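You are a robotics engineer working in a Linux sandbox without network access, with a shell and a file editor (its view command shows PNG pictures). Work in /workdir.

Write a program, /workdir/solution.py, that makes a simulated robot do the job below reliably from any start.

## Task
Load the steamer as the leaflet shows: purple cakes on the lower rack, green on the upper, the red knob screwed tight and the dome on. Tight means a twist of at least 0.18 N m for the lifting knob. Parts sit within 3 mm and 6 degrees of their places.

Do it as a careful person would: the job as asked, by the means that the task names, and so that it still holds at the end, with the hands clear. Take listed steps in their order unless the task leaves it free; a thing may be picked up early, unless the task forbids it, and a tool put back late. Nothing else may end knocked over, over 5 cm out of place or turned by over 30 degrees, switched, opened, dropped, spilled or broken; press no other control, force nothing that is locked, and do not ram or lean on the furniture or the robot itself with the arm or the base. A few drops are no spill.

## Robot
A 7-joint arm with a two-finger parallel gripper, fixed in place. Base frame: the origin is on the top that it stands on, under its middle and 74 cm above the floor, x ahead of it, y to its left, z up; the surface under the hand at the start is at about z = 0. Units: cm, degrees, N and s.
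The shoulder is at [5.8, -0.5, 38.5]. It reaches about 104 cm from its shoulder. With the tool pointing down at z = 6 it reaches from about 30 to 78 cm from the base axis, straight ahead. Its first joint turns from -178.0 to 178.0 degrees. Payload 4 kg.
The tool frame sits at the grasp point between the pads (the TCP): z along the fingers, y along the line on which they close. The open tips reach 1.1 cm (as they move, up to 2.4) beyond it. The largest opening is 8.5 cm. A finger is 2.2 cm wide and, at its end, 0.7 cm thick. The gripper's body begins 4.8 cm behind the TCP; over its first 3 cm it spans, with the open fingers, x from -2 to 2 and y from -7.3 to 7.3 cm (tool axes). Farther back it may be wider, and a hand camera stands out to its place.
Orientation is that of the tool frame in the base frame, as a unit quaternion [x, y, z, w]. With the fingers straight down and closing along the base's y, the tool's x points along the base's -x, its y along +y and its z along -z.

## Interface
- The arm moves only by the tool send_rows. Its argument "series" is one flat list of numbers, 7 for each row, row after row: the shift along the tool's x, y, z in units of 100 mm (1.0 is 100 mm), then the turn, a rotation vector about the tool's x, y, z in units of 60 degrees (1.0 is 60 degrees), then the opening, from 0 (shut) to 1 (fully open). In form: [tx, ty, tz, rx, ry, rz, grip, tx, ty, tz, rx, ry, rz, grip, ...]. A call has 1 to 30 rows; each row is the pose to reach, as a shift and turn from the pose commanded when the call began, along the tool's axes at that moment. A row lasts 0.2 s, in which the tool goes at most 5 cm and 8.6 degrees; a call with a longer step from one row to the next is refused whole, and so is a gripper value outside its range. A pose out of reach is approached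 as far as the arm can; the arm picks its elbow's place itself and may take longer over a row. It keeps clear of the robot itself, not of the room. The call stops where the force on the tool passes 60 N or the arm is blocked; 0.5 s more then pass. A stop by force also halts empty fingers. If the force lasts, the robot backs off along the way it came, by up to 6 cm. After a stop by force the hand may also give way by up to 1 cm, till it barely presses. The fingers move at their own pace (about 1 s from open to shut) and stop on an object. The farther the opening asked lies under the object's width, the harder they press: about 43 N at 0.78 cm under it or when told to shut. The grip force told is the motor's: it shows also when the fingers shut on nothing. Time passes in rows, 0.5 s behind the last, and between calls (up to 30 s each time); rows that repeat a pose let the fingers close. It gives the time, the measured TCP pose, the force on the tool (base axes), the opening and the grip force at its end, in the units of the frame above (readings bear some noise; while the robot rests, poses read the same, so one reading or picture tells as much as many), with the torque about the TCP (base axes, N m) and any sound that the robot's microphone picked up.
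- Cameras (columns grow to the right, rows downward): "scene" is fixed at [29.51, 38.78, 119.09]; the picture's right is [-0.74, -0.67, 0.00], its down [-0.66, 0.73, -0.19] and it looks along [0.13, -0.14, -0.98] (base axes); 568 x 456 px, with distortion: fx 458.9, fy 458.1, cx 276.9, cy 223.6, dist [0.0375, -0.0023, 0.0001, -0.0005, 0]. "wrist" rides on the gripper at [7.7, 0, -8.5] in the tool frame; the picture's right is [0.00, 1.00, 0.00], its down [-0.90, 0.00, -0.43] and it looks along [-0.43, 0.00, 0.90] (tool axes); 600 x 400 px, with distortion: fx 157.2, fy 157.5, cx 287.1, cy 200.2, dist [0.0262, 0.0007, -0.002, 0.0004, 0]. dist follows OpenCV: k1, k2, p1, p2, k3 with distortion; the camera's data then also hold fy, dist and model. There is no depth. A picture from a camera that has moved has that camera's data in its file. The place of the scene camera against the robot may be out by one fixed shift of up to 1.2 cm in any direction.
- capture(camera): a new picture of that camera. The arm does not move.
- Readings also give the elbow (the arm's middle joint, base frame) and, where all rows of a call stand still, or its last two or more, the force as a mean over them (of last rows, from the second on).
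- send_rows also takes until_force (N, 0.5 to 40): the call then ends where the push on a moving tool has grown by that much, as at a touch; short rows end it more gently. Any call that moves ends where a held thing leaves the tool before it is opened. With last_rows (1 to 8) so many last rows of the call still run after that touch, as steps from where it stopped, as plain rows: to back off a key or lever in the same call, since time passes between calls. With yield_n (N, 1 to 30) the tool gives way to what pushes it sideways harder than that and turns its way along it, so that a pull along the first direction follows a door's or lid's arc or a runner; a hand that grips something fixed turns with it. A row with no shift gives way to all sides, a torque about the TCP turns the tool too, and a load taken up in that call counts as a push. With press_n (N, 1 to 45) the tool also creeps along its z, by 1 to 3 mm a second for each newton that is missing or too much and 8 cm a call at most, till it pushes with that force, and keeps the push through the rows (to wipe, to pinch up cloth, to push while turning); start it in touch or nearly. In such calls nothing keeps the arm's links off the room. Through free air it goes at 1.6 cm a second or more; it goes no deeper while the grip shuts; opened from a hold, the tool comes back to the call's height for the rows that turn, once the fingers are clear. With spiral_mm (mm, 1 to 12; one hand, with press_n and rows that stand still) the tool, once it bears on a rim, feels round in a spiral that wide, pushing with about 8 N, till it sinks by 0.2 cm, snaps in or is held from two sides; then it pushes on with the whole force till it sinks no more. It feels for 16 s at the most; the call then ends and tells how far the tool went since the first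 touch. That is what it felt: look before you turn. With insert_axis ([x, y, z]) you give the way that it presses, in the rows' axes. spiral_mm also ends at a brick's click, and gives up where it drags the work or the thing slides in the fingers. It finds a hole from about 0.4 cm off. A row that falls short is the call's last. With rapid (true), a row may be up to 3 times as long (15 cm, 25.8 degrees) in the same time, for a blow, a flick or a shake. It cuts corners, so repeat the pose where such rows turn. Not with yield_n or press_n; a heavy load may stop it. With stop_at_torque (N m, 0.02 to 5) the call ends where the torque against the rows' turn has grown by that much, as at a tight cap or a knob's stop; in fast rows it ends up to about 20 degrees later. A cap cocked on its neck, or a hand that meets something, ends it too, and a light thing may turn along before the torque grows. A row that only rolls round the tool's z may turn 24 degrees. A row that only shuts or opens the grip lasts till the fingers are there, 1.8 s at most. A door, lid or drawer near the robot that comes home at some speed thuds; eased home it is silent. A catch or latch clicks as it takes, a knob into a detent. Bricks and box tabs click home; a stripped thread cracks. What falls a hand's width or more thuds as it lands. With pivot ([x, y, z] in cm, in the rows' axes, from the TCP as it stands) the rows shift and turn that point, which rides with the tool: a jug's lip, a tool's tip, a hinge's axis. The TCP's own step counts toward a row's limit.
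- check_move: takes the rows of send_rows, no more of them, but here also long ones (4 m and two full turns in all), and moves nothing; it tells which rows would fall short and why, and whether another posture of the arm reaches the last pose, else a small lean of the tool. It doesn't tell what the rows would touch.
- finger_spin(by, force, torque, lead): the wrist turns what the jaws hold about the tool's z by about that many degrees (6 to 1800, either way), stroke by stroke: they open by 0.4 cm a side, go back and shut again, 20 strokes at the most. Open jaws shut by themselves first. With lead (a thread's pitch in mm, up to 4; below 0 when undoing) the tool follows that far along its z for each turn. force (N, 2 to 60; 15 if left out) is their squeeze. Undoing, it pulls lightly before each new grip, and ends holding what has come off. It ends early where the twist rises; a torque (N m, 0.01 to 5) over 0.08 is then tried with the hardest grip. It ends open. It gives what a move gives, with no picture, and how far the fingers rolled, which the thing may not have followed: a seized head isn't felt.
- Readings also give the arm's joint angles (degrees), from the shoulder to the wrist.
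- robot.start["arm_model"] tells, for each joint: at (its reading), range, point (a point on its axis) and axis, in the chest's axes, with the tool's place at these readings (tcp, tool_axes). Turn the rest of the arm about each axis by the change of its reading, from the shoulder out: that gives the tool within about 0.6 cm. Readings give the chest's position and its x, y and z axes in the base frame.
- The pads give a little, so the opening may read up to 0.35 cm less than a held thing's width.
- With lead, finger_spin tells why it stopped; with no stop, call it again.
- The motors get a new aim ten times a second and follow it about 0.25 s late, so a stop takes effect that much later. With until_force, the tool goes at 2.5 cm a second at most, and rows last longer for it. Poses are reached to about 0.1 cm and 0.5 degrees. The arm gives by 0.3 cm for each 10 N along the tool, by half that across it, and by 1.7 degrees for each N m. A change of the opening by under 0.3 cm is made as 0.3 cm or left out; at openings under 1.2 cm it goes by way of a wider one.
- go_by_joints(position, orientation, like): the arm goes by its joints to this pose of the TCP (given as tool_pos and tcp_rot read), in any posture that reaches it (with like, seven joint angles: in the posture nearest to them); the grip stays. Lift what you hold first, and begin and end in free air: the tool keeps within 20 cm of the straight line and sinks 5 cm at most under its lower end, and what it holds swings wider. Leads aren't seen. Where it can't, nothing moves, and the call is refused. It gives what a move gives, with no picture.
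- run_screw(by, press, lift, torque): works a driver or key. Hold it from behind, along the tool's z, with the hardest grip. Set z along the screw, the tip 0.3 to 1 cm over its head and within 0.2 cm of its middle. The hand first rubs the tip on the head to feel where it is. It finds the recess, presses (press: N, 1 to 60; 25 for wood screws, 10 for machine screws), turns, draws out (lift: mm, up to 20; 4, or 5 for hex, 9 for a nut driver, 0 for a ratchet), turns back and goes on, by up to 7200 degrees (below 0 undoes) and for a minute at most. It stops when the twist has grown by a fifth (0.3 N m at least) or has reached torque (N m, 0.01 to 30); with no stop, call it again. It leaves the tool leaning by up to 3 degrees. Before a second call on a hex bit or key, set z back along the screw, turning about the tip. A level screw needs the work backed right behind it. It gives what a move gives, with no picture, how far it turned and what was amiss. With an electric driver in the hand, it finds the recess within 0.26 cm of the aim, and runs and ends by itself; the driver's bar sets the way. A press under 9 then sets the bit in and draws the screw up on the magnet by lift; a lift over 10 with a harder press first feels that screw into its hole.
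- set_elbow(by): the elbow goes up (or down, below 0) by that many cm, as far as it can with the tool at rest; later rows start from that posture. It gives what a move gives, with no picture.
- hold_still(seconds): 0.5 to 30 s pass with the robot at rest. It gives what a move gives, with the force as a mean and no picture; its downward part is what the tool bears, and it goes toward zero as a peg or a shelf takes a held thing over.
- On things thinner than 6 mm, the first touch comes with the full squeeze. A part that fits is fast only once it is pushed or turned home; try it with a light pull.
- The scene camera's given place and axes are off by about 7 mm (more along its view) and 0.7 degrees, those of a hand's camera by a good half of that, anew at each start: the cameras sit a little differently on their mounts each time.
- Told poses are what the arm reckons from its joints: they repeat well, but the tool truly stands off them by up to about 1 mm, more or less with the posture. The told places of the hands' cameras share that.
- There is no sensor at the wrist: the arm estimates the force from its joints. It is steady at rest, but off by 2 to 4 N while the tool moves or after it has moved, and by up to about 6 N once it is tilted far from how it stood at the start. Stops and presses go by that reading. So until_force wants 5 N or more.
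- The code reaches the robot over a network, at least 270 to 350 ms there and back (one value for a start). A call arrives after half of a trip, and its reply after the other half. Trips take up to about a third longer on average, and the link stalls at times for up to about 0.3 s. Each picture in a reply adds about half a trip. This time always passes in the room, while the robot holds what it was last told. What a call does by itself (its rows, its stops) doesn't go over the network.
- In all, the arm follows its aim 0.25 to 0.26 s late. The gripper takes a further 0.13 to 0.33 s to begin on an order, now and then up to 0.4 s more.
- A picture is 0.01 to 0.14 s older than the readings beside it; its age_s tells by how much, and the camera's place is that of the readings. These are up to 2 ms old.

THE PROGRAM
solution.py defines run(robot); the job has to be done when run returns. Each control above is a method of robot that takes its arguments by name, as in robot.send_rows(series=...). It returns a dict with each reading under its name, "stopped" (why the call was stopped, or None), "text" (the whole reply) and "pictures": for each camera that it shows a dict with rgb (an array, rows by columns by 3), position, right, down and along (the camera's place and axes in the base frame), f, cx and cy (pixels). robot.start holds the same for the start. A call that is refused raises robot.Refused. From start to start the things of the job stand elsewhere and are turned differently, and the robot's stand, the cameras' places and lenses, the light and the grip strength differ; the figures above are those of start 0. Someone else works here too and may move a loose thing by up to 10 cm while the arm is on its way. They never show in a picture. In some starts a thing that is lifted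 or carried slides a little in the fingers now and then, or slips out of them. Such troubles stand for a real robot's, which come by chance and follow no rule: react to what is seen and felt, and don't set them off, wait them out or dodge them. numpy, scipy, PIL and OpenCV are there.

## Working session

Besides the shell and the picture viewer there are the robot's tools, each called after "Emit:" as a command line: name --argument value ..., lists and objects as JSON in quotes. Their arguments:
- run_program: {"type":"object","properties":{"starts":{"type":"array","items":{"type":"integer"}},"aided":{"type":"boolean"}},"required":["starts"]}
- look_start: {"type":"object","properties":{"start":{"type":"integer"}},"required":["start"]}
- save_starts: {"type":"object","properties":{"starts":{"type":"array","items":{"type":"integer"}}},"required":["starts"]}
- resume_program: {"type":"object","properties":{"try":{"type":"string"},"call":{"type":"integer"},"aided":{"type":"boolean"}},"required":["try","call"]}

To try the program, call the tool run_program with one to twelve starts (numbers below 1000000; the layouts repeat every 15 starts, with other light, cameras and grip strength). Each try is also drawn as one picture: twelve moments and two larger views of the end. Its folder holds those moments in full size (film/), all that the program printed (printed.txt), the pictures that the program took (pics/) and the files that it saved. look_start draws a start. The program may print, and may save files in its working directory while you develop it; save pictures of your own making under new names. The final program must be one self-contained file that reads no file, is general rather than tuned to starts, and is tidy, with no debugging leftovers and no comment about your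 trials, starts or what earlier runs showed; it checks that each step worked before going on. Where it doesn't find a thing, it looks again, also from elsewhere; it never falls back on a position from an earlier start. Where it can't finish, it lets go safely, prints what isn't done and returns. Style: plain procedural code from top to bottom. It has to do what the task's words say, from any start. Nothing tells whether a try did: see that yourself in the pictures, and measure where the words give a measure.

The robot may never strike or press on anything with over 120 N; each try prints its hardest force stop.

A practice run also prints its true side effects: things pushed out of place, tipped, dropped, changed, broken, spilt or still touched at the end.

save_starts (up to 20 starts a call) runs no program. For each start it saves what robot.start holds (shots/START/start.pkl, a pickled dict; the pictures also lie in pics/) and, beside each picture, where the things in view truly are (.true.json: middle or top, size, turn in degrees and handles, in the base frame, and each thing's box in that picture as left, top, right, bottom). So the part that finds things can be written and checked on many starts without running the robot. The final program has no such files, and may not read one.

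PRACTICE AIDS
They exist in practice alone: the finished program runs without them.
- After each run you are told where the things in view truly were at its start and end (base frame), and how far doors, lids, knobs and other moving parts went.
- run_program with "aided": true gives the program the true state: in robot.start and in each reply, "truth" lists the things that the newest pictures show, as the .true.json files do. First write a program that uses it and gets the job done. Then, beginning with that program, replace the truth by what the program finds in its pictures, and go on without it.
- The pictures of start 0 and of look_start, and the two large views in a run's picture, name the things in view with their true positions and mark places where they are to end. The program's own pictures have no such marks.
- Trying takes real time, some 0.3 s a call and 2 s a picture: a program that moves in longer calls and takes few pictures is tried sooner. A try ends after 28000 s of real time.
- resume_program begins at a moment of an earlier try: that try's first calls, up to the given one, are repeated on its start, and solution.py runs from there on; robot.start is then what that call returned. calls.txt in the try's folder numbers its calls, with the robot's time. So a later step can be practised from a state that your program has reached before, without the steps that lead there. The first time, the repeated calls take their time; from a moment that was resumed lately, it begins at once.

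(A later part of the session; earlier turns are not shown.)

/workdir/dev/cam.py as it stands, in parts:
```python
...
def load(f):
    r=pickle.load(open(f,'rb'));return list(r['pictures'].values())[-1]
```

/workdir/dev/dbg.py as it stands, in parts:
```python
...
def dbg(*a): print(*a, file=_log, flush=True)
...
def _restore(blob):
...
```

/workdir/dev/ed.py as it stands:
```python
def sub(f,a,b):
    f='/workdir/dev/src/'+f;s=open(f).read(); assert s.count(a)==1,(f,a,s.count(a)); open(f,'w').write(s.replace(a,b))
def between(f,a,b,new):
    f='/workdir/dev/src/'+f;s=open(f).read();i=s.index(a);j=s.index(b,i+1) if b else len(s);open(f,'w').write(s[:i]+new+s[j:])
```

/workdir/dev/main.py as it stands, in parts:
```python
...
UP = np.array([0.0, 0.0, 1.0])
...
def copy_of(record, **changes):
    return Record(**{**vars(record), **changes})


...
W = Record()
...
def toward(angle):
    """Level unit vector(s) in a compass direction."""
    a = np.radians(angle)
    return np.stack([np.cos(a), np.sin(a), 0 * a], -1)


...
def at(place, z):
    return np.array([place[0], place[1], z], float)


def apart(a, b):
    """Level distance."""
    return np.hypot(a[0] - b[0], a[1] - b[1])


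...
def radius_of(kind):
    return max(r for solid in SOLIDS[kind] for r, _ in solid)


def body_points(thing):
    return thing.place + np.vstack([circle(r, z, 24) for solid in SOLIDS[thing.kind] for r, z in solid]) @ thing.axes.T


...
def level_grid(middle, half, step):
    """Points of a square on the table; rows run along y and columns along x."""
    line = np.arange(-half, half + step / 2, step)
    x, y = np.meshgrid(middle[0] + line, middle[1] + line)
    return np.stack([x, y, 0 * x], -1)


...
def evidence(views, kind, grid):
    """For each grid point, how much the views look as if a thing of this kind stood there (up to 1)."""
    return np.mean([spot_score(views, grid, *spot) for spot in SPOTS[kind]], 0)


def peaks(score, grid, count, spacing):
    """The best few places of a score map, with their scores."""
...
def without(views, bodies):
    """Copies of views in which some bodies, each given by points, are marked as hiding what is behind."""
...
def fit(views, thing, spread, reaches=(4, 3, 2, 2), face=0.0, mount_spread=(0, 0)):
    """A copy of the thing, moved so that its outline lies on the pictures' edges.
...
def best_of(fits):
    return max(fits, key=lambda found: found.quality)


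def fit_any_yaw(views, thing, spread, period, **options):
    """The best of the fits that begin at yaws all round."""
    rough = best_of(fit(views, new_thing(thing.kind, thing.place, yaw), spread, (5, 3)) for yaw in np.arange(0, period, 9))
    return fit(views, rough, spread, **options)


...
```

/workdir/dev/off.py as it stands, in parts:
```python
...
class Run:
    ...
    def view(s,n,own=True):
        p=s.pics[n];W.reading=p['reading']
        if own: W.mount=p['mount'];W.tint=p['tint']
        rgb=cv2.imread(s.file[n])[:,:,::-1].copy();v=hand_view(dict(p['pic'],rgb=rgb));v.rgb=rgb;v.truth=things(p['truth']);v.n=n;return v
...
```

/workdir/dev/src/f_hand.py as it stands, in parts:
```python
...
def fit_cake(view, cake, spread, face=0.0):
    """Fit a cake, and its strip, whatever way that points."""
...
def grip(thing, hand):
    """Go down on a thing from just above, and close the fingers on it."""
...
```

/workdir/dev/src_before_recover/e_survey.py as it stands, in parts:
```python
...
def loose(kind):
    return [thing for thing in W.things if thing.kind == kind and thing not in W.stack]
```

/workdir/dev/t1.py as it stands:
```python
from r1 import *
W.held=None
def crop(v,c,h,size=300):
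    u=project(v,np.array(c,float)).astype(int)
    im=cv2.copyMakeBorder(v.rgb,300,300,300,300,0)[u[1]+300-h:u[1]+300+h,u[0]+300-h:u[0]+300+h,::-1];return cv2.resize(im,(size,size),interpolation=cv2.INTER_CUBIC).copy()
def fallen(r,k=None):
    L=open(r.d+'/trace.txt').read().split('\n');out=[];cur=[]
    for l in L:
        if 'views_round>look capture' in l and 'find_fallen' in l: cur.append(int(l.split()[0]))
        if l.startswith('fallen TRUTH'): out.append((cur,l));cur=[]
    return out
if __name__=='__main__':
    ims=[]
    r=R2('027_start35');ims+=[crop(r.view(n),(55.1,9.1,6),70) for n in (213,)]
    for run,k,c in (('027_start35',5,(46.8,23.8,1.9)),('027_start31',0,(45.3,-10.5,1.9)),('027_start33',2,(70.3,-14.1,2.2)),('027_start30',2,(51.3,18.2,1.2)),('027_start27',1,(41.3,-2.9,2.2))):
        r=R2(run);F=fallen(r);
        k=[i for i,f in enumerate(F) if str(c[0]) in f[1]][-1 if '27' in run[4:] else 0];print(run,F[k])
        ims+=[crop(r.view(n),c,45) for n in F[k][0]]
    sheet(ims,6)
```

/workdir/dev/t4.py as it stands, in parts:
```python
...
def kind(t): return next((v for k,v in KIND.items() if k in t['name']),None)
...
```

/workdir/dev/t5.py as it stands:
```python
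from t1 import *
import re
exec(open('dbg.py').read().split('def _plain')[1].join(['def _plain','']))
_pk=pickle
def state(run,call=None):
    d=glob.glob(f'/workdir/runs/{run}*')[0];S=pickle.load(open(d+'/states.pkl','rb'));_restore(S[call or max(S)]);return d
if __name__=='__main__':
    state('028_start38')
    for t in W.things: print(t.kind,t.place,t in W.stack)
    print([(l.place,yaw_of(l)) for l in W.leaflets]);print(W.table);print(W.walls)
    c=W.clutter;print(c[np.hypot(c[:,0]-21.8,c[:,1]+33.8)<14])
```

```bash
cd /workdir/dev; cat off.py; cat > u1.py <<'E'
from t5 import *
state('028_start38',266)
r=R2('028_start38')
v=r.view(270)
ims=[v.rgb[:,:,::-1], (np.dstack([v.colours['black']]*3)*255).astype(np.uint8)]
cv2.imwrite('a.png',cv2.resize(np.hstack(ims),None,fx=1.5,fy=1.5))
sp=[t for t in W.things if t.kind=='spacer' and t not in W.stack][0]
print(sp.place)
views = without([v], [body_points(o) for o in W.things if o.kind in ("pan", "dome")])
grid = level_grid(sp.place, 14, 0.25)
s=evidence(views,'spacer',grid)
print(peaks(s,grid,4,2))
print(s[56-4:56+5,56-4:56+5])
E
python3 u1.py
```

```text
import sys,pickle,glob,json,os;sys.path.insert(0,'/workdir/dev')
os.system('cat /workdir/dev/src/*.py > /workdir/dev/main.py')
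import main
from main import *
main.dbg=print
np.set_printoptions(precision=2,suppress=True,linewidth=200)
def things(t): return [] if t is None else (t['things'] if isinstance(t,dict) else t)
class Run:
    def __init__(s,d):
        s.d=d=glob.glob(f'/workdir/runs/{d}*')[0];L=pickle.load(open(d+'/log.pkl','rb'));s.start=L['start'];s.pics=L['pics']
        files=sorted(f for f in glob.glob(d+'/pics/*.png') if not os.path.basename(f).startswith('000'))
        assert len(files)==len(s.pics),(len(files),len(s.pics))
        s.file=dict(zip(s.pics,files));s.truth={}
        for t in things(s.start.get('truth'))+[t for p in s.pics.values() if 'survey' in p['who'] for t in things(p['truth'])]: s.truth[(t['name'],*t['centre'])]=t
        s.truth=list(s.truth.values())
    def begin(s):
        W.reading,W.opening,W.held=s.start,WIDEST,None;W.mount,W.things,W.stack,W.clutter,W.leaflets=np.zeros(6),[],[],np.zeros((0,4)),[]
        scene,wrist=s.start['pictures']['scene'],s.start['pictures']['wrist'];W.tint=table_tint(wrist['rgb'][:220])
        W.views=[make_view(scene,table_tint(scene['rgb'])),hand_view(wrist)];W.views[0].rgb=scene['rgb'];W.views[1].rgb=wrist['rgb']
    def view(s,n,own=True):
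        p=s.pics[n];W.reading=p['reading']
        if own: W.mount=p['mount'];W.tint=p['tint']
        rgb=cv2.imread(s.file[n])[:,:,::-1].copy();v=hand_view(dict(p['pic'],rgb=rgb));v.rgb=rgb;v.truth=things(p['truth']);v.n=n;return v
    def views(s,who,own=True): return [s.view(n,own) for n,p in s.pics.items() if who in p['who']]
def sheet(ims,cols,f='/workdir/dev/a.png'):
    H=max(i.shape[0] for i in ims);Wd=max(i.shape[1] for i in ims);M=np.zeros((-(-len(ims)//cols)*H,cols*Wd,3),np.uint8)
    for k,im in enumerate(ims): M[k//cols*H:k//cols*H+im.shape[0],k%cols*Wd:k%cols*Wd+im.shape[1]]=im if im.ndim==3 else im[...,None]
    cv2.imwrite(f,M)
[ 21.79 -33.83   0.  ]
[(array([ 35.68, -29.61,   0.  ]), 0.7604325937655728), (array([ 21.45, -33.47,   0.  ]), 0.5737653497557411), (array([ 22.29, -35.08,   0.  ]), 0.21715229915079556), (array([ 30.12, -27.01,   0.  ]), 0.19401200333981472)]
[[ 0.07  0.15  0.21  0.26  0.3   0.34  0.35  0.27  0.15]
 [ 0.13  0.21  0.27  0.33  0.37  0.39  0.4   0.34  0.25]
 [ 0.19  0.28  0.35  0.42  0.43  0.42  0.39  0.35  0.27]
 [ 0.24  0.35  0.43  0.49  0.48  0.45  0.39  0.31  0.25]
 [ 0.31  0.42  0.5   0.53  0.52  0.47  0.38  0.29  0.21]
 [ 0.36  0.49  0.56  0.53  0.52  0.47  0.37  0.27  0.16]
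 [ 0.38  0.52  0.57  0.54  0.49  0.43  0.34  0.24  0.12]
 [ 0.35  0.49  0.56  0.53  0.47  0.36  0.27  0.17  0.05]
 [ 0.28  0.4   0.47  0.47  0.39  0.29  0.18  0.08 -0.03]]
```

View /workdir/dev/a.png

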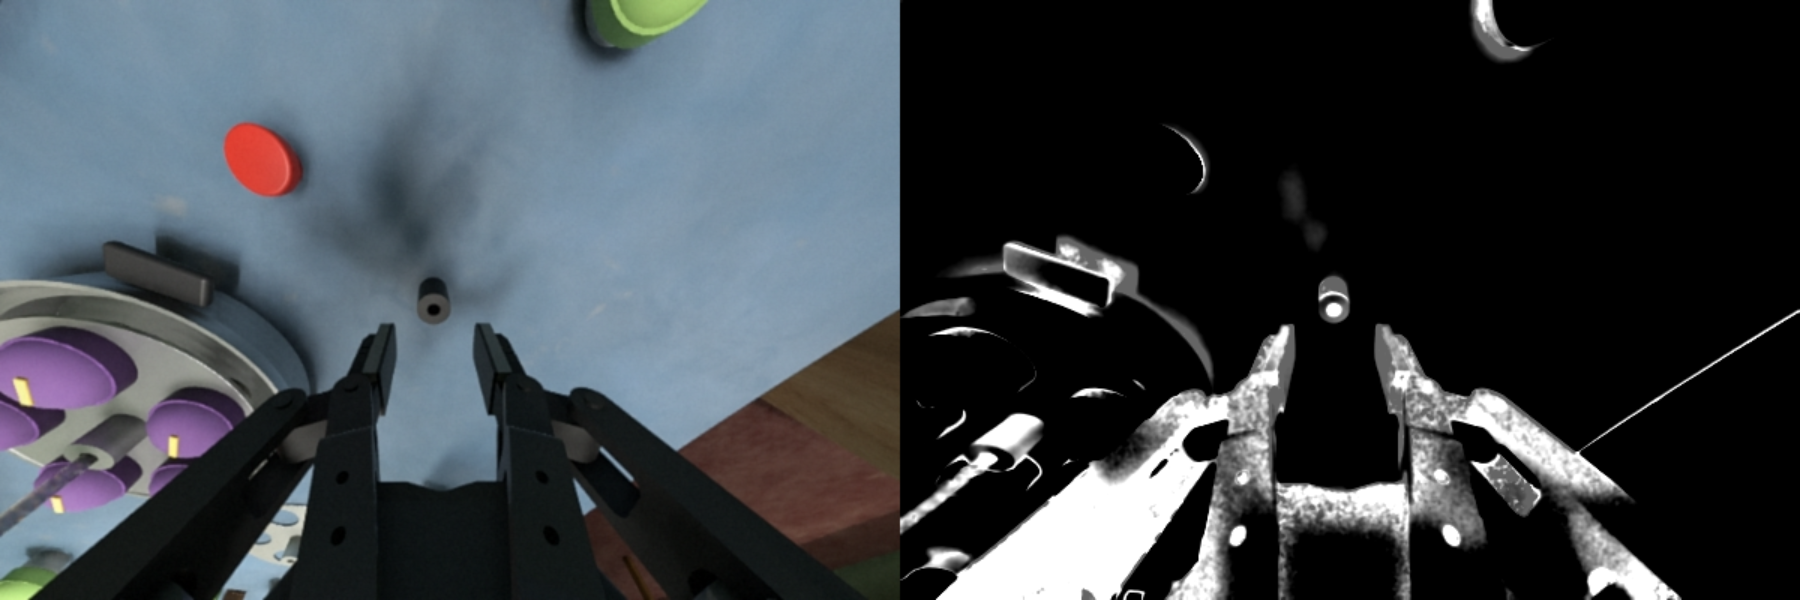

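```bash
cd /workdir/dev; cat > e6.py <<'E'
from ed import *
between('e_survey.py','def relocate(thing, views):','def calibrate','''def sightings(thing, views):
    """The places near a thing where the views show one of its kind, the likeliest first."""
    grid = level_grid(thing.place, 14, 0.25) + thing.place[2] * UP
    score = evidence(views, thing.kind, grid) * (1 - 0.015 * np.linalg.norm(grid - thing.place, axis=-1))
    for other in W.things:
        if other is not thing and (other not in W.stack or thing not in W.stack):
            least = radius_of(other.kind) + (2.1 if other.kind == "pan" else 0)
            score *= np.linalg.norm(grid - at(other.place, thing.place[2]), axis=-1) > least
    return [place for place, best in peaks(score, grid, 3, 1.8 * radius_of(thing.kind)) if best > 0.3]


def relocate(thing, views):
    """Move a thing to where the views show one of its kind near by; tells whether they do."""
    places = sightings(thing, views)
    if places:
        thing.place = places[0]
    return bool(places)


''')
between('f_hand.py','def measure(thing, view):','def grip(thing','''def fit_standing(view, thing):
    """Fit a thing that stands on the table."""
    guesses = [copy_of(thing, place=thing.place + ahead * toward(view.hand[3])) for ahead in (0, -0.6, 0.6, -1.2, 1.2)]
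    if thing.kind == "rack":
        return fit_any_yaw([view], thing, (1, 1, 0, 0, 0, 10), 72)
    if "cake" in thing.kind:
        return best_of(fit_cake(view, guess, (1, 1, 0, 0, 0, 5)) for guess in guesses[:3])
    return best_of(fit([view], guess, (1, 1, 0, 0, 0, 0), (6, 4, 3, 2, 2)) for guess in guesses)


def measure(thing, view):
    """Measure a loose thing in a close view; tells whether it, or something like it, is there."""
    large = [body_points(other) for other in W.things if other.kind in ("pan", "dome") and other is not thing]
    places = sightings(thing, without([view], large))
    for place in sorted(places, key=lambda place: apart(place, thing.place)) + [thing.place]:
        found = fit_standing(view, copy_of(thing, place=place))
        dbg("measure", thing.kind, thing.place, found.place, found.quality)
        thing.fitted = found.quality > 0.5
        if thing.fitted:
            thing.place, thing.axes = found.place, found.axes
            return True
    if places:
        thing.place = places[0]
    return bool(places)


''')
E
python3 e6.py; cat > u2.py <<'E'
from t5 import *
import sys
main.dbg=lambda *a:None
rng=np.random.default_rng(0)
for d in sorted(glob.glob('/workdir/runs/02[78]*'))[int(sys.argv[1])::2]:
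    name=d.split('/')[-1]
    try: S=pickle.load(open(d+'/states.pkl','rb'))
    except Exception as e: print(name,e);continue
    r=R2(name);L=open(d+'/trace.txt').read().split('\n');out=[]
    for i,l in enumerate(L):
        if 'pick>look capture' in l and L[i+1].startswith('measure'):
            n=int(l.split()[0]);kind=L[i+1][8:].split(' [')[0]
            if 'cake' in kind and n%4: continue
            _restore(S[max(k for k in S if k<n)]);W.held=None
            v=r.view(n);h=v.hand
            c=loose(kind)
            if not c: continue
            t=min(c,key=lambda t:apart(t.place,h));t.place=at(h,0)
            T=[x for x in v.truth if kind.split()[0] in x['name'] and x['centre'][2]<9]
            if not T: continue
            x=min(T,key=lambda x:apart(x['centre'],h))
            if abs(h[4])>3: t.place=at(x['centre'],0)
            large=[body_points(o) for o in W.things if o.kind in('pan','dome') and o is not t]
            g=level_grid(x['centre'],8+radius_of(kind),0.25);s=evidence(without([v],large),kind,g)[np.linalg.norm(g-at(x['centre'],0),axis=-1)<1].max()
            q=fit_standing(v,copy_of(t,place=t.place+6*toward(h[3]+rng.uniform(-90,90)))).quality if radius_of(kind)<3 else 0
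            ok=measure(t,v);e=apart(t.place,x['centre'])
            out.append('%s s%.2f e%.2f q0 %.2f%s'%(kind[:3],s,e,q,'' if ok and t.fitted else ' NOFIT(%d t%d)'%(n,x['tilt'])))
    print(name,' | '.join(out),flush=True)
E
(timeout 560 python3 u2.py 0 > /tmp/u20 2>&1 & timeout 560 python3 u2.py 1 > /tmp/u21 2>&1; wait); cat /tmp/u20 /tmp/u21 | cut -c1-420
```

```text
Traceback (most recent call last):
  File "/workdir/dev/u2.py", line 14, in <module>
    _restore(S[max(k for k in S if k<n)]);W.held=None
    ^^^^^^^^
NameError: name '_restore' is not defined
Traceback (most recent call last):
  File "/workdir/dev/u2.py", line 1, in <module>
    from t5 import *
  File "/workdir/dev/t5.py", line 1, in <module>
    from t1 import *
  File "/workdir/dev/t1.py", line 1, in <module>
    from r1 import *
  File "/workdir/dev/r1.py", line 1, in <module>
    from off import *
  File "/workdir/dev/off.py", line 3, in <module>
    import main
SyntaxError: source code string cannot contain null bytes
```

```bash
cd /workdir/dev; sed -i "s#^os.system('cat /workdir/dev/src/\*.py > /workdir/dev/main.py')#os.system('cat /workdir/dev/src/*.py > /workdir/dev/main.\$\$; mv /workdir/dev/main.\$\$ /workdir/dev/main.py')#" off.py; sed -i 's/^from t5 import \*/from t5 import *\nfrom t5 import _restore/' u2.py; head -3 off.py
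(timeout 560 python3 u2.py 0 > /tmp/u20 2>&1 & sleep 3; timeout 560 python3 u2.py 1 > /tmp/u21 2>&1; wait); cat /tmp/u20 /tmp/u21 | cut -c1-420
```

```text
import sys,pickle,glob,json,os;sys.path.insert(0,'/workdir/dev')
os.system('cat /workdir/dev/src/*.py > /workdir/dev/main.$$; mv /workdir/dev/main.$$ /workdir/dev/main.py')
import main
027_start21 spa s0.87 e0.10 q0 0.00 | rac s0.70 e0.14 q0 0.00 | pur s0.76 e0.09 q0 0.00 | pur s0.81 e0.11 q0 0.08 | pur s0.79 e0.07 q0 0.17 | pur s0.82 e0.19 q0 0.00 | spa s0.88 e0.05 q0 0.00 | rac s0.74 e0.10 q0 0.00 | gre s0.94 e0.05 q0 0.14 | gre s0.94 e0.11 q0 0.07 | gre s0.94 e0.11 q0 0.06 | kno s0.94 e0.10 q0 0.17 | dom s0.68 e0.07 q0 0.00
027_start27 spa s0.79 e0.10 q0 0.14 | spa s0.91 e0.13 q0 0.06 | rac s0.73 e0.09 q0 0.00 | pur s0.80 e0.09 q0 0.08
027_start29 spa s0.79 e0.06 q0 0.18 | rac s0.70 e0.13 q0 0.00 | spa s0.94 e0.03 q0 0.05 | rac s0.72 e0.16 q0 0.00 | kno s0.94 e0.08 q0 0.06 | dom s0.66 e0.02 q0 0.00
027_start31 spa s0.69 e0.08 q0 0.03 | spa s0.91 e0.02 q0 0.00 | rac s0.70 e0.02 q0 0.00 | rac s0.72 e0.12 q0 0.00 | pur s0.82 e0.06 q0 0.08
027_start33 spa s0.66 e0.10 q0 0.20 | spa s0.92 e0.05 q0 0.13 | spa s0.89 e0.05 q0 0.16 | rac s0.72 e0.06 q0 0.00 | rac s0.72 e0.07 q0 0.00 | pur s0.83 e0.11 q0 0.05
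027_start35 spa s0.94 e0.08 q0 0.22 | spa s0.86 e0.06 q0 0.16 | rac s0.69 e0.19 q0 0.00 | rac s0.69 e0.23 q0 0.00 | pur s0.82 e0.11 q0 0.08 | pur s0.84 e0.12 q0 0.11 | pur s0.79 e0.10 q0 0.08 | pur s0.84 e0.05 q0 0.10 | spa s0.92 e0.12 q0 0.00 | rac s0.59 e0.13 q0 0.00 | rac s0.70 e0.09 q0 0.00 | gre s0.95 e0.05 q0 0.00
028_start26 spa s0.91 e0.09 q0 0.00 | spa s0.93 e0.15 q0 0.08 | rac s0.70 e0.13 q0 0.00 | rac s0.29 e20.65 q0 0.00 NOFIT(283 t1) | rac s0.73 e0.18 q0 0.00 | rac s0.69 e0.10 q0 0.00 | rac s0.69 e0.09 q0 0.00 | rac s0.69 e0.10 q0 0.00 | rac s0.69 e0.18 q0 0.00
028_start30 spa s0.91 e0.04 q0 0.02 | rac s0.73 e0.09 q0 0.00 | pur s0.82 e0.08 q0 0.09 | pur s0.82 e0.03 q0 0.05 | spa s0.86 e0.10 q0 0.15 | rac s0.74 e0.06 q0 0.00 | rac s0.68 e0.20 q0 0.00 | gre s0.96 e0.12 q0 0.00 | kno s0.94 e0.07 q0 0.00 | kno s0.94 e0.01 q0 0.00 | dom s0.83 e0.05 q0 0.00
028_start33 spa s0.92 e0.03 q0 0.17 | rac s0.73 e0.05 q0 0.00 | rac s0.73 e0.07 q0 0.00 | pur s0.83 e0.06 q0 0.00 | spa s0.93 e0.11 q0 0.00 | rac s0.73 e0.07 q0 0.00 | gre s0.94 e0.07 q0 0.10 | gre s0.94 e0.05 q0 0.05 | gre s0.96 e0.10 q0 0.20 | gre s0.94 e0.07 q0 0.00 | kno s0.94 e0.11 q0 0.17 | kno s0.94 e0.13 q0 0.19 | dom s0.78 e0.01 q0 0.00
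028_start35 spa s0.93 e0.05 q0 0.00 | spa s0.87 e0.08 q0 0.26 | rac s0.70 e0.15 q0 0.00
028_start38 spa s0.81 e0.06 q0 0.12 | rac s0.70 e0.08 q0 0.00 | pur s0.82 e0.07 q0 0.00 | spa s0.58 e0.03 q0 0.00 | spa s0.58 e0.04 q0 0.00 | spa s0.57 e0.06 q0 0.00 | spa s0.59 e0.05 q0 0.08 | spa s0.59 e0.06 q0 0.00 | spa s0.58 e0.04 q0 0.00 | spa s0.56 e0.07 q0 0.00
028_start40 spa s0.93 e0.08 q0 0.00 | rac s0.72 e0.21 q0 0.00 | rac s0.68 e0.07 q0 0.00 | spa s0.90 e0.10 q0 0.12 | spa s0.80 e0.18 q0 0.00 | rac s0.72 e0.18 q0 0.00 | kno s0.94 e0.09 q0 0.11 | dom s0.61 e0.20 q0 0.00 | dom s0.89 e0.13 q0 0.00
027_start26 spa s0.92 e0.07 q0 0.02
027_start28 spa s0.77 e0.06 q0 0.24 | rac s0.71 e0.06 q0 0.00 | pur s0.82 e0.09 q0 0.12 | pur s0.84 e0.09 q0 0.16 | pur s0.79 e0.01 q0 0.03 | pur s0.81 e0.04 q0 0.00 | pur s0.81 e0.06 q0 0.07 | spa s0.92 e0.08 q0 0.00 | rac s0.72 e0.09 q0 0.00 | gre s0.94 e0.06 q0 0.04 | gre s0.96 e0.14 q0 0.09 | gre s0.94 e0.07 q0 0.00 | kno s0.94 e0.15 q0 0.00 | dom s0.77 e0.04 q0 0.00
027_start30 spa s0.88 e0.03 q0 0.13 | rac s0.74 e0.05 q0 0.00 | rac s0.72 e0.13 q0 0.00 | pur s0.82 e0.12 q0 0.03 | pur s0.81 e0.11 q0 0.00 | spa s0.88 e0.10 q0 0.31 | rac s0.73 e0.16 q0 0.00 | gre s0.94 e0.04 q0 0.00 | gre s0.77 e0.16 q0 0.06 | kno s0.94 e0.09 q0 0.12 | kno s0.94 e0.52 q0 0.00
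027_start32 spa s0.94 e0.02 q0 0.15 | rac s0.65 e0.08 q0 0.00 | spa s0.93 e0.04 q0 0.00 | rac s0.65 e0.08 q0 0.00 | gre s0.71 e0.19 q0 0.10 | gre s0.94 e0.06 q0 0.09 | gre s0.95 e0.08 q0 0.06 | kno s0.94 e0.10 q0 0.00 | dom s0.89 e0.05 q0 0.00
027_start34 spa s0.86 e0.08 q0 0.14 | rac s0.67 e0.19 q0 0.00 | pur s0.79 e0.10 q0 0.05 | pur s0.81 e0.09 q0 0.04 | spa s0.88 e0.08 q0 0.53 | rac s0.72 e0.18 q0 0.00 | gre s0.94 e0.08 q0 0.15 | gre s0.94 e0.05 q0 0.07 | gre s0.94 e0.12 q0 0.03 | kno s0.95 e0.14 q0 0.04 | kno s0.94 e0.02 q0 0.00 | dom s0.69 e0.01 q0 0.00
027_start37 spa s0.92 e0.10 q0 0.12 | rac s0.59 e0.14 q0 0.00 | pur s0.82 e0.13 q0 0.06 | spa s0.93 e0.12 q0 0.00 | spa s0.94 e0.17 q0 0.14 | rac s0.60 e0.09 q0 0.00 | gre s0.94 e0.17 q0 0.07 | gre s0.94 e0.13 q0 0.06 | gre s0.94 e0.13 q0 0.15 | kno s0.94 e0.21 q0 0.00 | dom s0.82 e0.13 q0 0.00
028_start27 spa s0.79 e0.04 q0 0.23
028_start31 spa s0.73 e0.09 q0 0.35 | spa s0.92 e0.02 q0 0.14 | rac s0.71 e0.03 q0 0.00 | rac s0.72 e0.08 q0 0.00 | pur s0.84 e0.04 q0 0.11 | pur s0.84 e0.01 q0 0.11 | pur s0.84 e0.02 q0 0.00 | pur s0.80 e0.06 q0 0.00 | spa s0.91 e0.10 q0 0.00
028_start34 spa s0.89 e0.07 q0 0.29 | rac s0.67 e0.20 q0 0.00 | pur s0.83 e0.11 q0 0.01 | spa s0.75 e0.06 q0 0.00 | rac s0.72 e0.16 q0 0.00 | gre s0.94 e0.10 q0 0.15
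028_start37 spa s0.93 e0.08 q0 0.03 | rac s0.59 e0.08 q0 0.00 | pur s0.83 e0.08 q0 0.08
028_start39 spa s0.93 e0.07 q0 0.00 | rac s0.70 e0.20 q0 0.00 | rac s0.72 e0.19 q0 0.00 | pur s0.82 e0.09 q0 0.25 | pur s0.83 e0.06 q0 0.10 | pur s0.83 e0.10 q0 0.05 | spa s0.91 e0.02 q0 0.00 | spa s0.91 e0.14 q0 0.00 | rac s0.72 e0.16 q0 0.00 | gre s0.94 e0.13 q0 0.07 | gre s0.95 e0.12 q0 0.00 | gre s0.94 e0.13 q0 0.07 | kno s0.94 e0.04 q0 0.24 | dom s0.80 e0.15 q0 0.00
028_start41 spa s0.36 e0.22 q0 0.02 | spa s0.90 e0.13 q0 0.00 | rac s0.63 e0.24 q0 0.00 | spa s0.78 e0.09 q0 0.04 | spa s0.91 e0.09 q0 0.00 | rac s0.67 e0.20 q0 0.00 | rac s0.67 e0.17 q0 0.00 | gre s0.94 e0.11 q0 0.03 | kno s0.94 e0.05 q0 0.11 | dom s0.83 e0.13 q0 0.00
```

```bash
cd /workdir/dev; cat > e7.py <<'E'
from ed import *
between('f_hand.py','    for place in sorted(places, key','def grip(thing','''    fits = [fit_standing(view, copy_of(thing, place=place)) for place in places + [thing.place]]
    found = max(fits, key=lambda found: min(found.quality, 0.7) - 0.01 * apart(found.place, thing.place))
    dbg("measure", thing.kind, thing.place, found.place, found.quality)
    thing.fitted = found.quality > 0.5
    if thing.fitted:
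        thing.place, thing.axes = found.place, found.axes
    elif places:
        thing.place = places[0]
    return thing.fitted or bool(places)


''')
E
python3 e7.py; for s in 31 35 37; do echo "=== $s"; grep -E "^(INJECT|TROUBLE|fallen)" ../runs/028_start$s/trace.txt | cut -c1-130; done
```

```text
=== 31
INJECT rod rack ersist>persist>persist>load_rack>slide_on_rod>lower_to>shift
TROUBLE the rack slipped out of the fingers
INJECT carry purple cake ersist>persist>persist>load_cake>inspect>travel>follow>sweep
TROUBLE the purple cake slipped out of the fingers
fallen purple cake 3 [ 33.27 -27.2    0.  ] 0.7647114316930649
fallen purple cake 6 [ 33.31 -27.31   0.  ] 0.8399224931810607
fallen fit 6 [ 31.56 -26.63   1.53] 72.13974435230226 -22.91120209234854 0.7137096774193549
fallen TRUTH purple cake cup [33.1, -27.3, 2.3] tilt 67 yaw -13.0
fallen purple cake 3 [ 26.08 -28.     0.75] 0.831945128568468
fallen purple cake 6 [ 26.09 -28.     0.75] 0.842350500877307
fallen fit 6 [ 26.   -27.98  -0.1 ] 0.8508164234264775 32.18342340060082 0.7713097713097713
fallen TRUTH purple cake cup [26.0, -28.0, 1.9] tilt 0 yaw 32.0
INJECT view spacer ersist>load_spacer>slide_on_rod>over_rod>travel>follow>sweep
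TROUBLE the spacer slipped out of the fingers
fallen spacer 3 [ 35.26 -41.    -1.5 ] 0.5940253021609705
fallen spacer 6 [ 30.16 -38.56   0.75] 0.36533193892321586
fallen fit 6 [ 30.94 -36.09   2.91] 93.45632548853614 -90.51194249584853 0.6066176470588235
fallen TRUTH spacer tube [42.0, -37.0, 3.2] tilt 0 yaw 163.0
TROUBLE there is no room to grip the spacer
fallen spacer 3 [  7.01 -40.46   0.  ] 0.6241068812929699
fallen spacer 6 [  5.76 -40.88  -0.75] 0.8008933496312676
fallen fit 6 [  4.63 -39.89   0.87] 90.25807289019853 -22.683300655440625 0.9122807017543859
fallen TRUTH spacer tube [6.0, -40.5, 1.0] tilt 90 yaw 68.0
TROUBLE a move was cut short
TROUBLE a move was cut short
TROUBLE a move was cut short
TROUBLE a move was cut short
TROUBLE a move was cut short
=== 35
INJECT carry spacer oad_spacer>slide_on_rod>over_rod>inspect>travel>follow>sweep
TROUBLE the spacer slipped out of the fingers
fallen spacer 3 [46.62 11.22  0.75] 0.48294433060921726
fallen spacer 6 [46.63 11.2   0.75] 0.6527915893059182
fallen fit 6 [46.58 11.45 -0.01] 0.2730904256530311 123.94401293659678 0.8071748878923767
fallen TRUTH spacer tube [46.6, 11.5, 1.6] tilt 0 yaw -145.0
INJECT tip purple cake ersist>persist>persist>load_cake>inspect>travel>follow>sweep
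TROUBLE the purple cake slipped out of the fingers
fallen purple cake 3 [42.23 -2.59 -1.5 ] 0.451663835449581
fallen purple cake 6 [42.29 -2.65 -1.5 ] 0.6955337161615338
fallen fit 6 [42.31 -2.68  3.65] 178.3691651685219 -130.71769518764145 0.7588996763754046
fallen TRUTH purple cake cup [42.3, -2.7, 1.9] tilt 180 yaw -16.0
TROUBLE a move was cut short
fallen purple cake 3 [42.35 -2.64 -1.5 ] 0.3444543157848588
fallen purple cake 6 [42.38 -2.64 -1.5 ] 0.5935298277841025
fallen fit 6 [42.29 -2.71  3.59] 178.7575526041474 -97.51868029140127 0.7825370675453048
fallen TRUTH purple cake cup [42.3, -2.7, 1.9] tilt 180 yaw -16.0
TROUBLE a move was cut short
fallen purple cake 3 [42.33 -2.63 -1.5 ] 0.35426120878545314
fallen purple cake 6 [42.36 -2.62 -1.5 ] 0.607196809770015
fallen fit 6 [42.3 -2.7  3.6] 179.19007127453006 -88.12576534198199 0.7768595041322314
fallen TRUTH purple cake cup [42.3, -2.7, 1.9] tilt 180 yaw -16.0
TROUBLE a move was cut short
fallen purple cake 3 [42.31 -2.6  -1.5 ] 0.31672194099872625
fallen purple cake 6 [42.36 -2.64 -1.5 ] 0.6016195655107334
fallen fit 6 [42.31 -2.7   3.64] 179.36165931924043 -131.81822758690066 0.7598684210526315
fallen TRUTH purple cake cup [42.3, -2.7, 1.9] tilt 180 yaw -16.0
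TROUBLE a move was cut short
fallen purple cake 3 [42.33 -2.63 -1.5 ] 0.36339873749428964
fallen purple cake 6 [42.35 -2.64 -1.5 ] 0.6345802628195739
fallen fit 6 [42.3  -2.72  3.6 ] 179.65365721660103 -63.57842306302595 0.7627677100494233
fallen TRUTH purple cake cup [42.3, -2.7, 1.9] tilt 180 yaw -16.0
TROUBLE a move was cut short
fallen purple cake 3 [42.3  -2.62 -1.5 ] 0.32437481453132844
fallen purple cake 6 [42.34 -2.64 -1.5 ] 0.6014832119724478
fallen fit 6 [42.31 -2.7   3.63] 179.1522016133079 -114.4559740957799 0.759075907590759
fallen TRUTH purple cake cup [42.3, -2.7, 1.9] tilt 180 yaw -16.0
TROUBLE a move was cut short
=== 37
INJECT carry purple cake ersist>persist>persist>load_cake>inspect>travel>follow>sweep
TROUBLE the purple cake slipped out of the fingers
fallen purple cake 3 [32.97  8.68 -1.5 ] 0.7758033054717038
fallen purple cake 6 [32.86  8.65 -1.5 ] 0.9256548534015676
fallen fit 6 [32.68  8.52  3.54] 179.63277727412753 -104.42274503424875 0.8302828618968386
fallen TRUTH purple cake cup [32.6, 8.6, 1.9] tilt 180 yaw -105.0
TROUBLE row 1 steps farther than a row can; nothing moved
TROUBLE a move was cut short
TROUBLE a move was cut short
TROUBLE a move was cut short
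TROUBLE a move was cut short
TROUBLE a move was cut short
```

```bash
cd /workdir/dev; t(){ f=../runs/$1/trace.txt; n=$(grep -n TROUBLE $f | sed -n "$2p" | cut -d: -f1); sed -n "$((n-$3)),$((n+$4))p" $f | sed -E -e 's/persist>//g' -e 's/travel>follow>sweep/go/' | tr -s ' ' | cut -c1-330; echo; }; t 028_start31 5 6 6; t 028_start35 3 7 4; t 028_start37 2 8 6
```

```text
577 recover>clear_hand>set_down>shift>_send 6 t1069 [ 10.28 -35.79 8.36 206.26 64.87] [-175 -102 -110 112 -42 41 -81] F [0.9, 3.6, -0.5] 4.08 0.1 
578 recover>set_fingers>_send 1 t1070 [ 10.27 -35.79 8.37 206.27 65.03] [-175 -102 -110 112 -42 41 -81] F [0.9, 3.4, -0.4] 4.08 0.2 
579 recover>find_fallen>find_fallen>views_round>go>_send 5 t1072 [ 10.21 -35.83 22.01 206.36 64.86] [-175 -88 -96 119 -32 42 -71] F [-0.6, 3.0, -1.3] 4.08 0.0 
580 recover>find_fallen>find_fallen>views_round>go>raise_elbow set_elbow {'by': 20} t1073 [ 10.23 -35.82 21.95 206.26 64.87] [-175 -84 -100 119 -25 40 -78] F [-0.9, 3.1, 0.4] 4.08 0.1 ['out of reach, approached as far as the arm can: row 1']
581 recover>find_fallen>find_fallen>views_round>go>raise_elbow set_elbow {'by': 20} t1074 [ 10.23 -35.83 21.95 206.27 65.03] [-175 -84 -100 119 -25 40 -78] F [-1.0, 3.1, 0.4] 4.08 0.1 ['out of reach, approached as far as the arm can: row 1']
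582 recover>find_fallen>find_fallen>views_round>go>_send 14 t1075 [ 10.25 -35.8 22. 204.75 62.74] [-175 -93 -89 118 -41 50 -61] F [-1.6, 4.1, -0.3] 4.08 0.1 ['out of reach, approached as far as the arm can: row 2 (row 2: joint 1 at its end (1 is at the shoulder); short']
TROUBLE a move was cut short
583 clear_hand>set_fingers>_send 1 t1076 [ 10.25 -35.8 21.99 204.75 62.74] [-175 -93 -89 118 -41 50 -61] F [-1.6, 4.2, -0.4] 5.09 0.1 
584 clear_hand>shift>_send 3 {'until_force': 12} t1078 [ 10.25 -35.8 23.97 204.75 62.49] [-175 -91 -87 118 -40 50 -60] F [-2.0, 2.8, -1.4] 5.09 0.0 
585 recover>set_fingers>_send 1 t1080 [ 10.24 -35.8 24. 204.83 62.57] [-175 -91 -87 118 -39 50 -60] F [-1.5, 2.9, -0.6] 4.08 0.0 
586 recover>find_fallen>find_fallen>views_round>go>_send 13 t1080 [ 10.24 -35.78 23.99 204.85 62.48] [-175 -90 -88 118 -38 49 -61] F [-2.4, 2.9, -0.1] 4.08 0.1 ['out of reach, approached as far as the arm can: row 1 (row 1: joint 1 at its end (1 is at the shoulder); short']
TROUBLE a move was cut short
587 clear_hand>set_fingers>_send 1 t1082 [ 10.24 -35.79 23.99 204.89 62.59] [-175 -90 -88 118 -38 49 -61] F [-2.5, 2.8, -0.1] 5.09 0.0 

324 recover>find_fallen capture
fallen TRUTH purple cake cup [42.3, -2.7, 1.9] tilt 180 yaw -16.0
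325 recover>go>_send 5 t597 [41.85 -2.02 13.06 91.55 13.15] [-24 38 -13 120 -10 26 114] F [-1.1, -1.3, 0.2] 6.04 0.0 
326 recover>go>_send 5 t599 [41.66 -2.34 12.9 76.72 25.85] [-44 43 -26 123 -21 23 121] F [0.7, 0.8, 2.1] 6.04 0.1 
327 recover>go>raise_elbow set_elbow {'by': 20} t601 [41.65 -2.32 12.92 76.74 25.92] [-26 40 0 124 -50 33 149] F [0.3, 1.5, -0.5] 6.04 0.0 ['out of reach, approached as far as the arm can: row 1']
328 recover>go>_send 5 t603 [41.55 -2.61 12.99 62.38 39.06] [-45 46 -10 128 -69 34 167] F [0.4, -0.2, 1.1] 6.04 0.0 
329 recover>go>_send 5 t606 [41.35 -2.87 12.9 50.45 49.87] [-83 71 -51 134 -72 1 177] F [-1.3, 1.0, -2.2] 6.04 0.0 ['the upper arm leant on something, up to 70 N', 'hardest press of base, trunk or arm so far: 69 N', 'stops so far: 1', 'stopped in row 5: the arm was blocked (upper arm on something outside); the commanded pose is 
TROUBLE a move was cut short
330 clear_hand>set_fingers>_send 1 t607 [41.38 -2.87 12.94 50.59 49.78] [-83 71 -52 134 -72 0 176] F [-1.4, 0.2, 0.7] 7.04 0.0 ['the upper arm leant on something, up to 53 N', 'hardest press of base, trunk or arm so far: 69 N', 'stops so far: 1']
331 clear_hand>shift>_send 6 {'until_force': 12} t610 [41.31 -2.91 17.96 50.49 49.57] [-79 56 -47 135 -60 14 156] F [-1.1, 1.9, 0.4] 7.04 0.0 ['the upper arm leant on something, up to 5 N', 'hardest press of base, trunk or arm so far: 69 N', 'stops so far: 1']
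332 recover>set_fingers>_send 1 t611 [41.31 -2.88 17.95 50.53 49.96] [-79 56 -47 135 -60 14 156] F [-0.8, 1.8, 0.7] 6.04 0.1 ['hardest press of base, trunk or arm so far: 69 N', 'stops so far: 1']
333 recover>find_fallen>find_fallen>views_round>go>_send 5 t613 [41.29 -2.91 29.55 50.25 49.79] [-81 29 -45 132 -52 39 134] F [0.3, 0.1, 0.5] 6.04 0.2 ['hardest press of base, trunk or arm so far: 69 N', 'stops so far: 1']

243 recover>find_fallen>find_fallen>views_round>go>_send 5 t448 [35.81 23.46 38.53 70.13 57.82] [-15 4 -12 140 98 -54 -43] F [-1.6, -3.2, -2.8] 6.05 0.0 
244 recover>find_fallen>find_fallen>views_round>go>_send 5 t450 [35.94 23.47 38.49 51.8 50.2 ] [ -8 -9 -21 142 94 -32 -69] F [-0.5, -2.5, -2.9] 6.05 0.1 
245 recover>find_fallen>find_fallen>views_round>go>_send 5 t452 [36.01 23.33 38.44 34.06 43.34] [ -26 -20 -48 137 118 -23 -121] F [-0.5, -1.6, -1.6] 6.05 0.0 
246 recover>find_fallen>find_fallen>views_round>go>raise_elbow set_elbow {'by': 20} t454 [36. 23.27 38.44 34.13 43.3 ] [ 8 -12 -26 137 159 -11 -164] F [-0.9, -2.3, -1.3] 6.05 0.0 ['out of reach, approached as far as the arm can: row 1']
247 recover>find_fallen>find_fallen>views_round>go>_send 5 t456 [36.15 23.2 38.53 22.84 38.77] [ -26 -19 -57 131 157 -22 -174] F [-0.4, -2.4, -1.8] 6.05 0.0 ["out of reach, approached as far as the arm can: row 4 (row 4: the arm would meet the robot's body; short by 0."]
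248 recover>find_fallen>find_fallen>views_round>go>raise_elbow set_elbow {'by': 20} t457 [36.15 23.21 38.52 22.94 38.77] [ -26 -19 -57 131 157 -22 -174] F [-0.5, -2.2, -1.9] 6.05 0.1 ['out of reach, approached as far as the arm can: row 1']
249 recover>find_fallen>find_fallen>views_round>go>raise_elbow set_elbow {'by': 20} t458 [36.14 23.21 38.53 22.84 38.77] [ -26 -19 -57 131 157 -22 -174] F [-0.5, -2.3, -1.9] 6.05 0.0 ['out of reach, approached as far as the arm can: row 1']
250 recover>find_fallen>find_fallen>views_round>go>_send send_rows REFUSED row 1 steps farther than a row can; nothing moved {'series': [-0.002372368379942091, 0.013618126696293009, 0.0018568400663217164, -0.09525035291872665, -0.06337766018969895, 0.11927324501173682, 0.7058823529411765, -0.0014999652404219343, 0.01787039755085
TROUBLE row 1 steps farther than a row can; nothing moved
251 clear_hand>set_fingers>_send 1 t460 [36.14 23.21 38.52 22.84 38.77] [ -26 -19 -57 131 157 -22 -174] F [-0.4, -2.2, -2.0] 7.03 0.1 
252 clear_hand>shift>_send 3 {'until_force': 12} t461 [36.14 23.18 40.52 22.85 38.49] [ -23 -20 -53 128 159 -28 -175] F [-1.4, -2.0, -2.7] 7.03 0.1 
253 clear_hand>unflip_wrist>follow>sweep>_send 4 t462 [36.23 23.67 40.53 22.85 38.49] [ -25 -20 -55 127 159 -28 -176] F [-0.7, -2.1, -1.2] 7.03 0.0 ["out of reach, approached as far as the arm can: row 1 (row 1: the arm would meet the robot's body; short by 1."]
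TROUBLE a move was cut short
254 clear_hand>set_fingers>_send 1 t464 [36.25 23.64 40.52 23.31 38.48] [ -24 -20 -54 127 159 -27 -175] F [-0.5, -2.0, -1.4] 8.04 0.1 
255 clear_hand>shift>_send 3 {'until_force': 12} t465 [36.3 23.66 42.59 23.31 38.48] [ -23 -22 -51 124 158 -32 -174] F [-1.4, -1.6, -2.7] 8.04 0.0 
```

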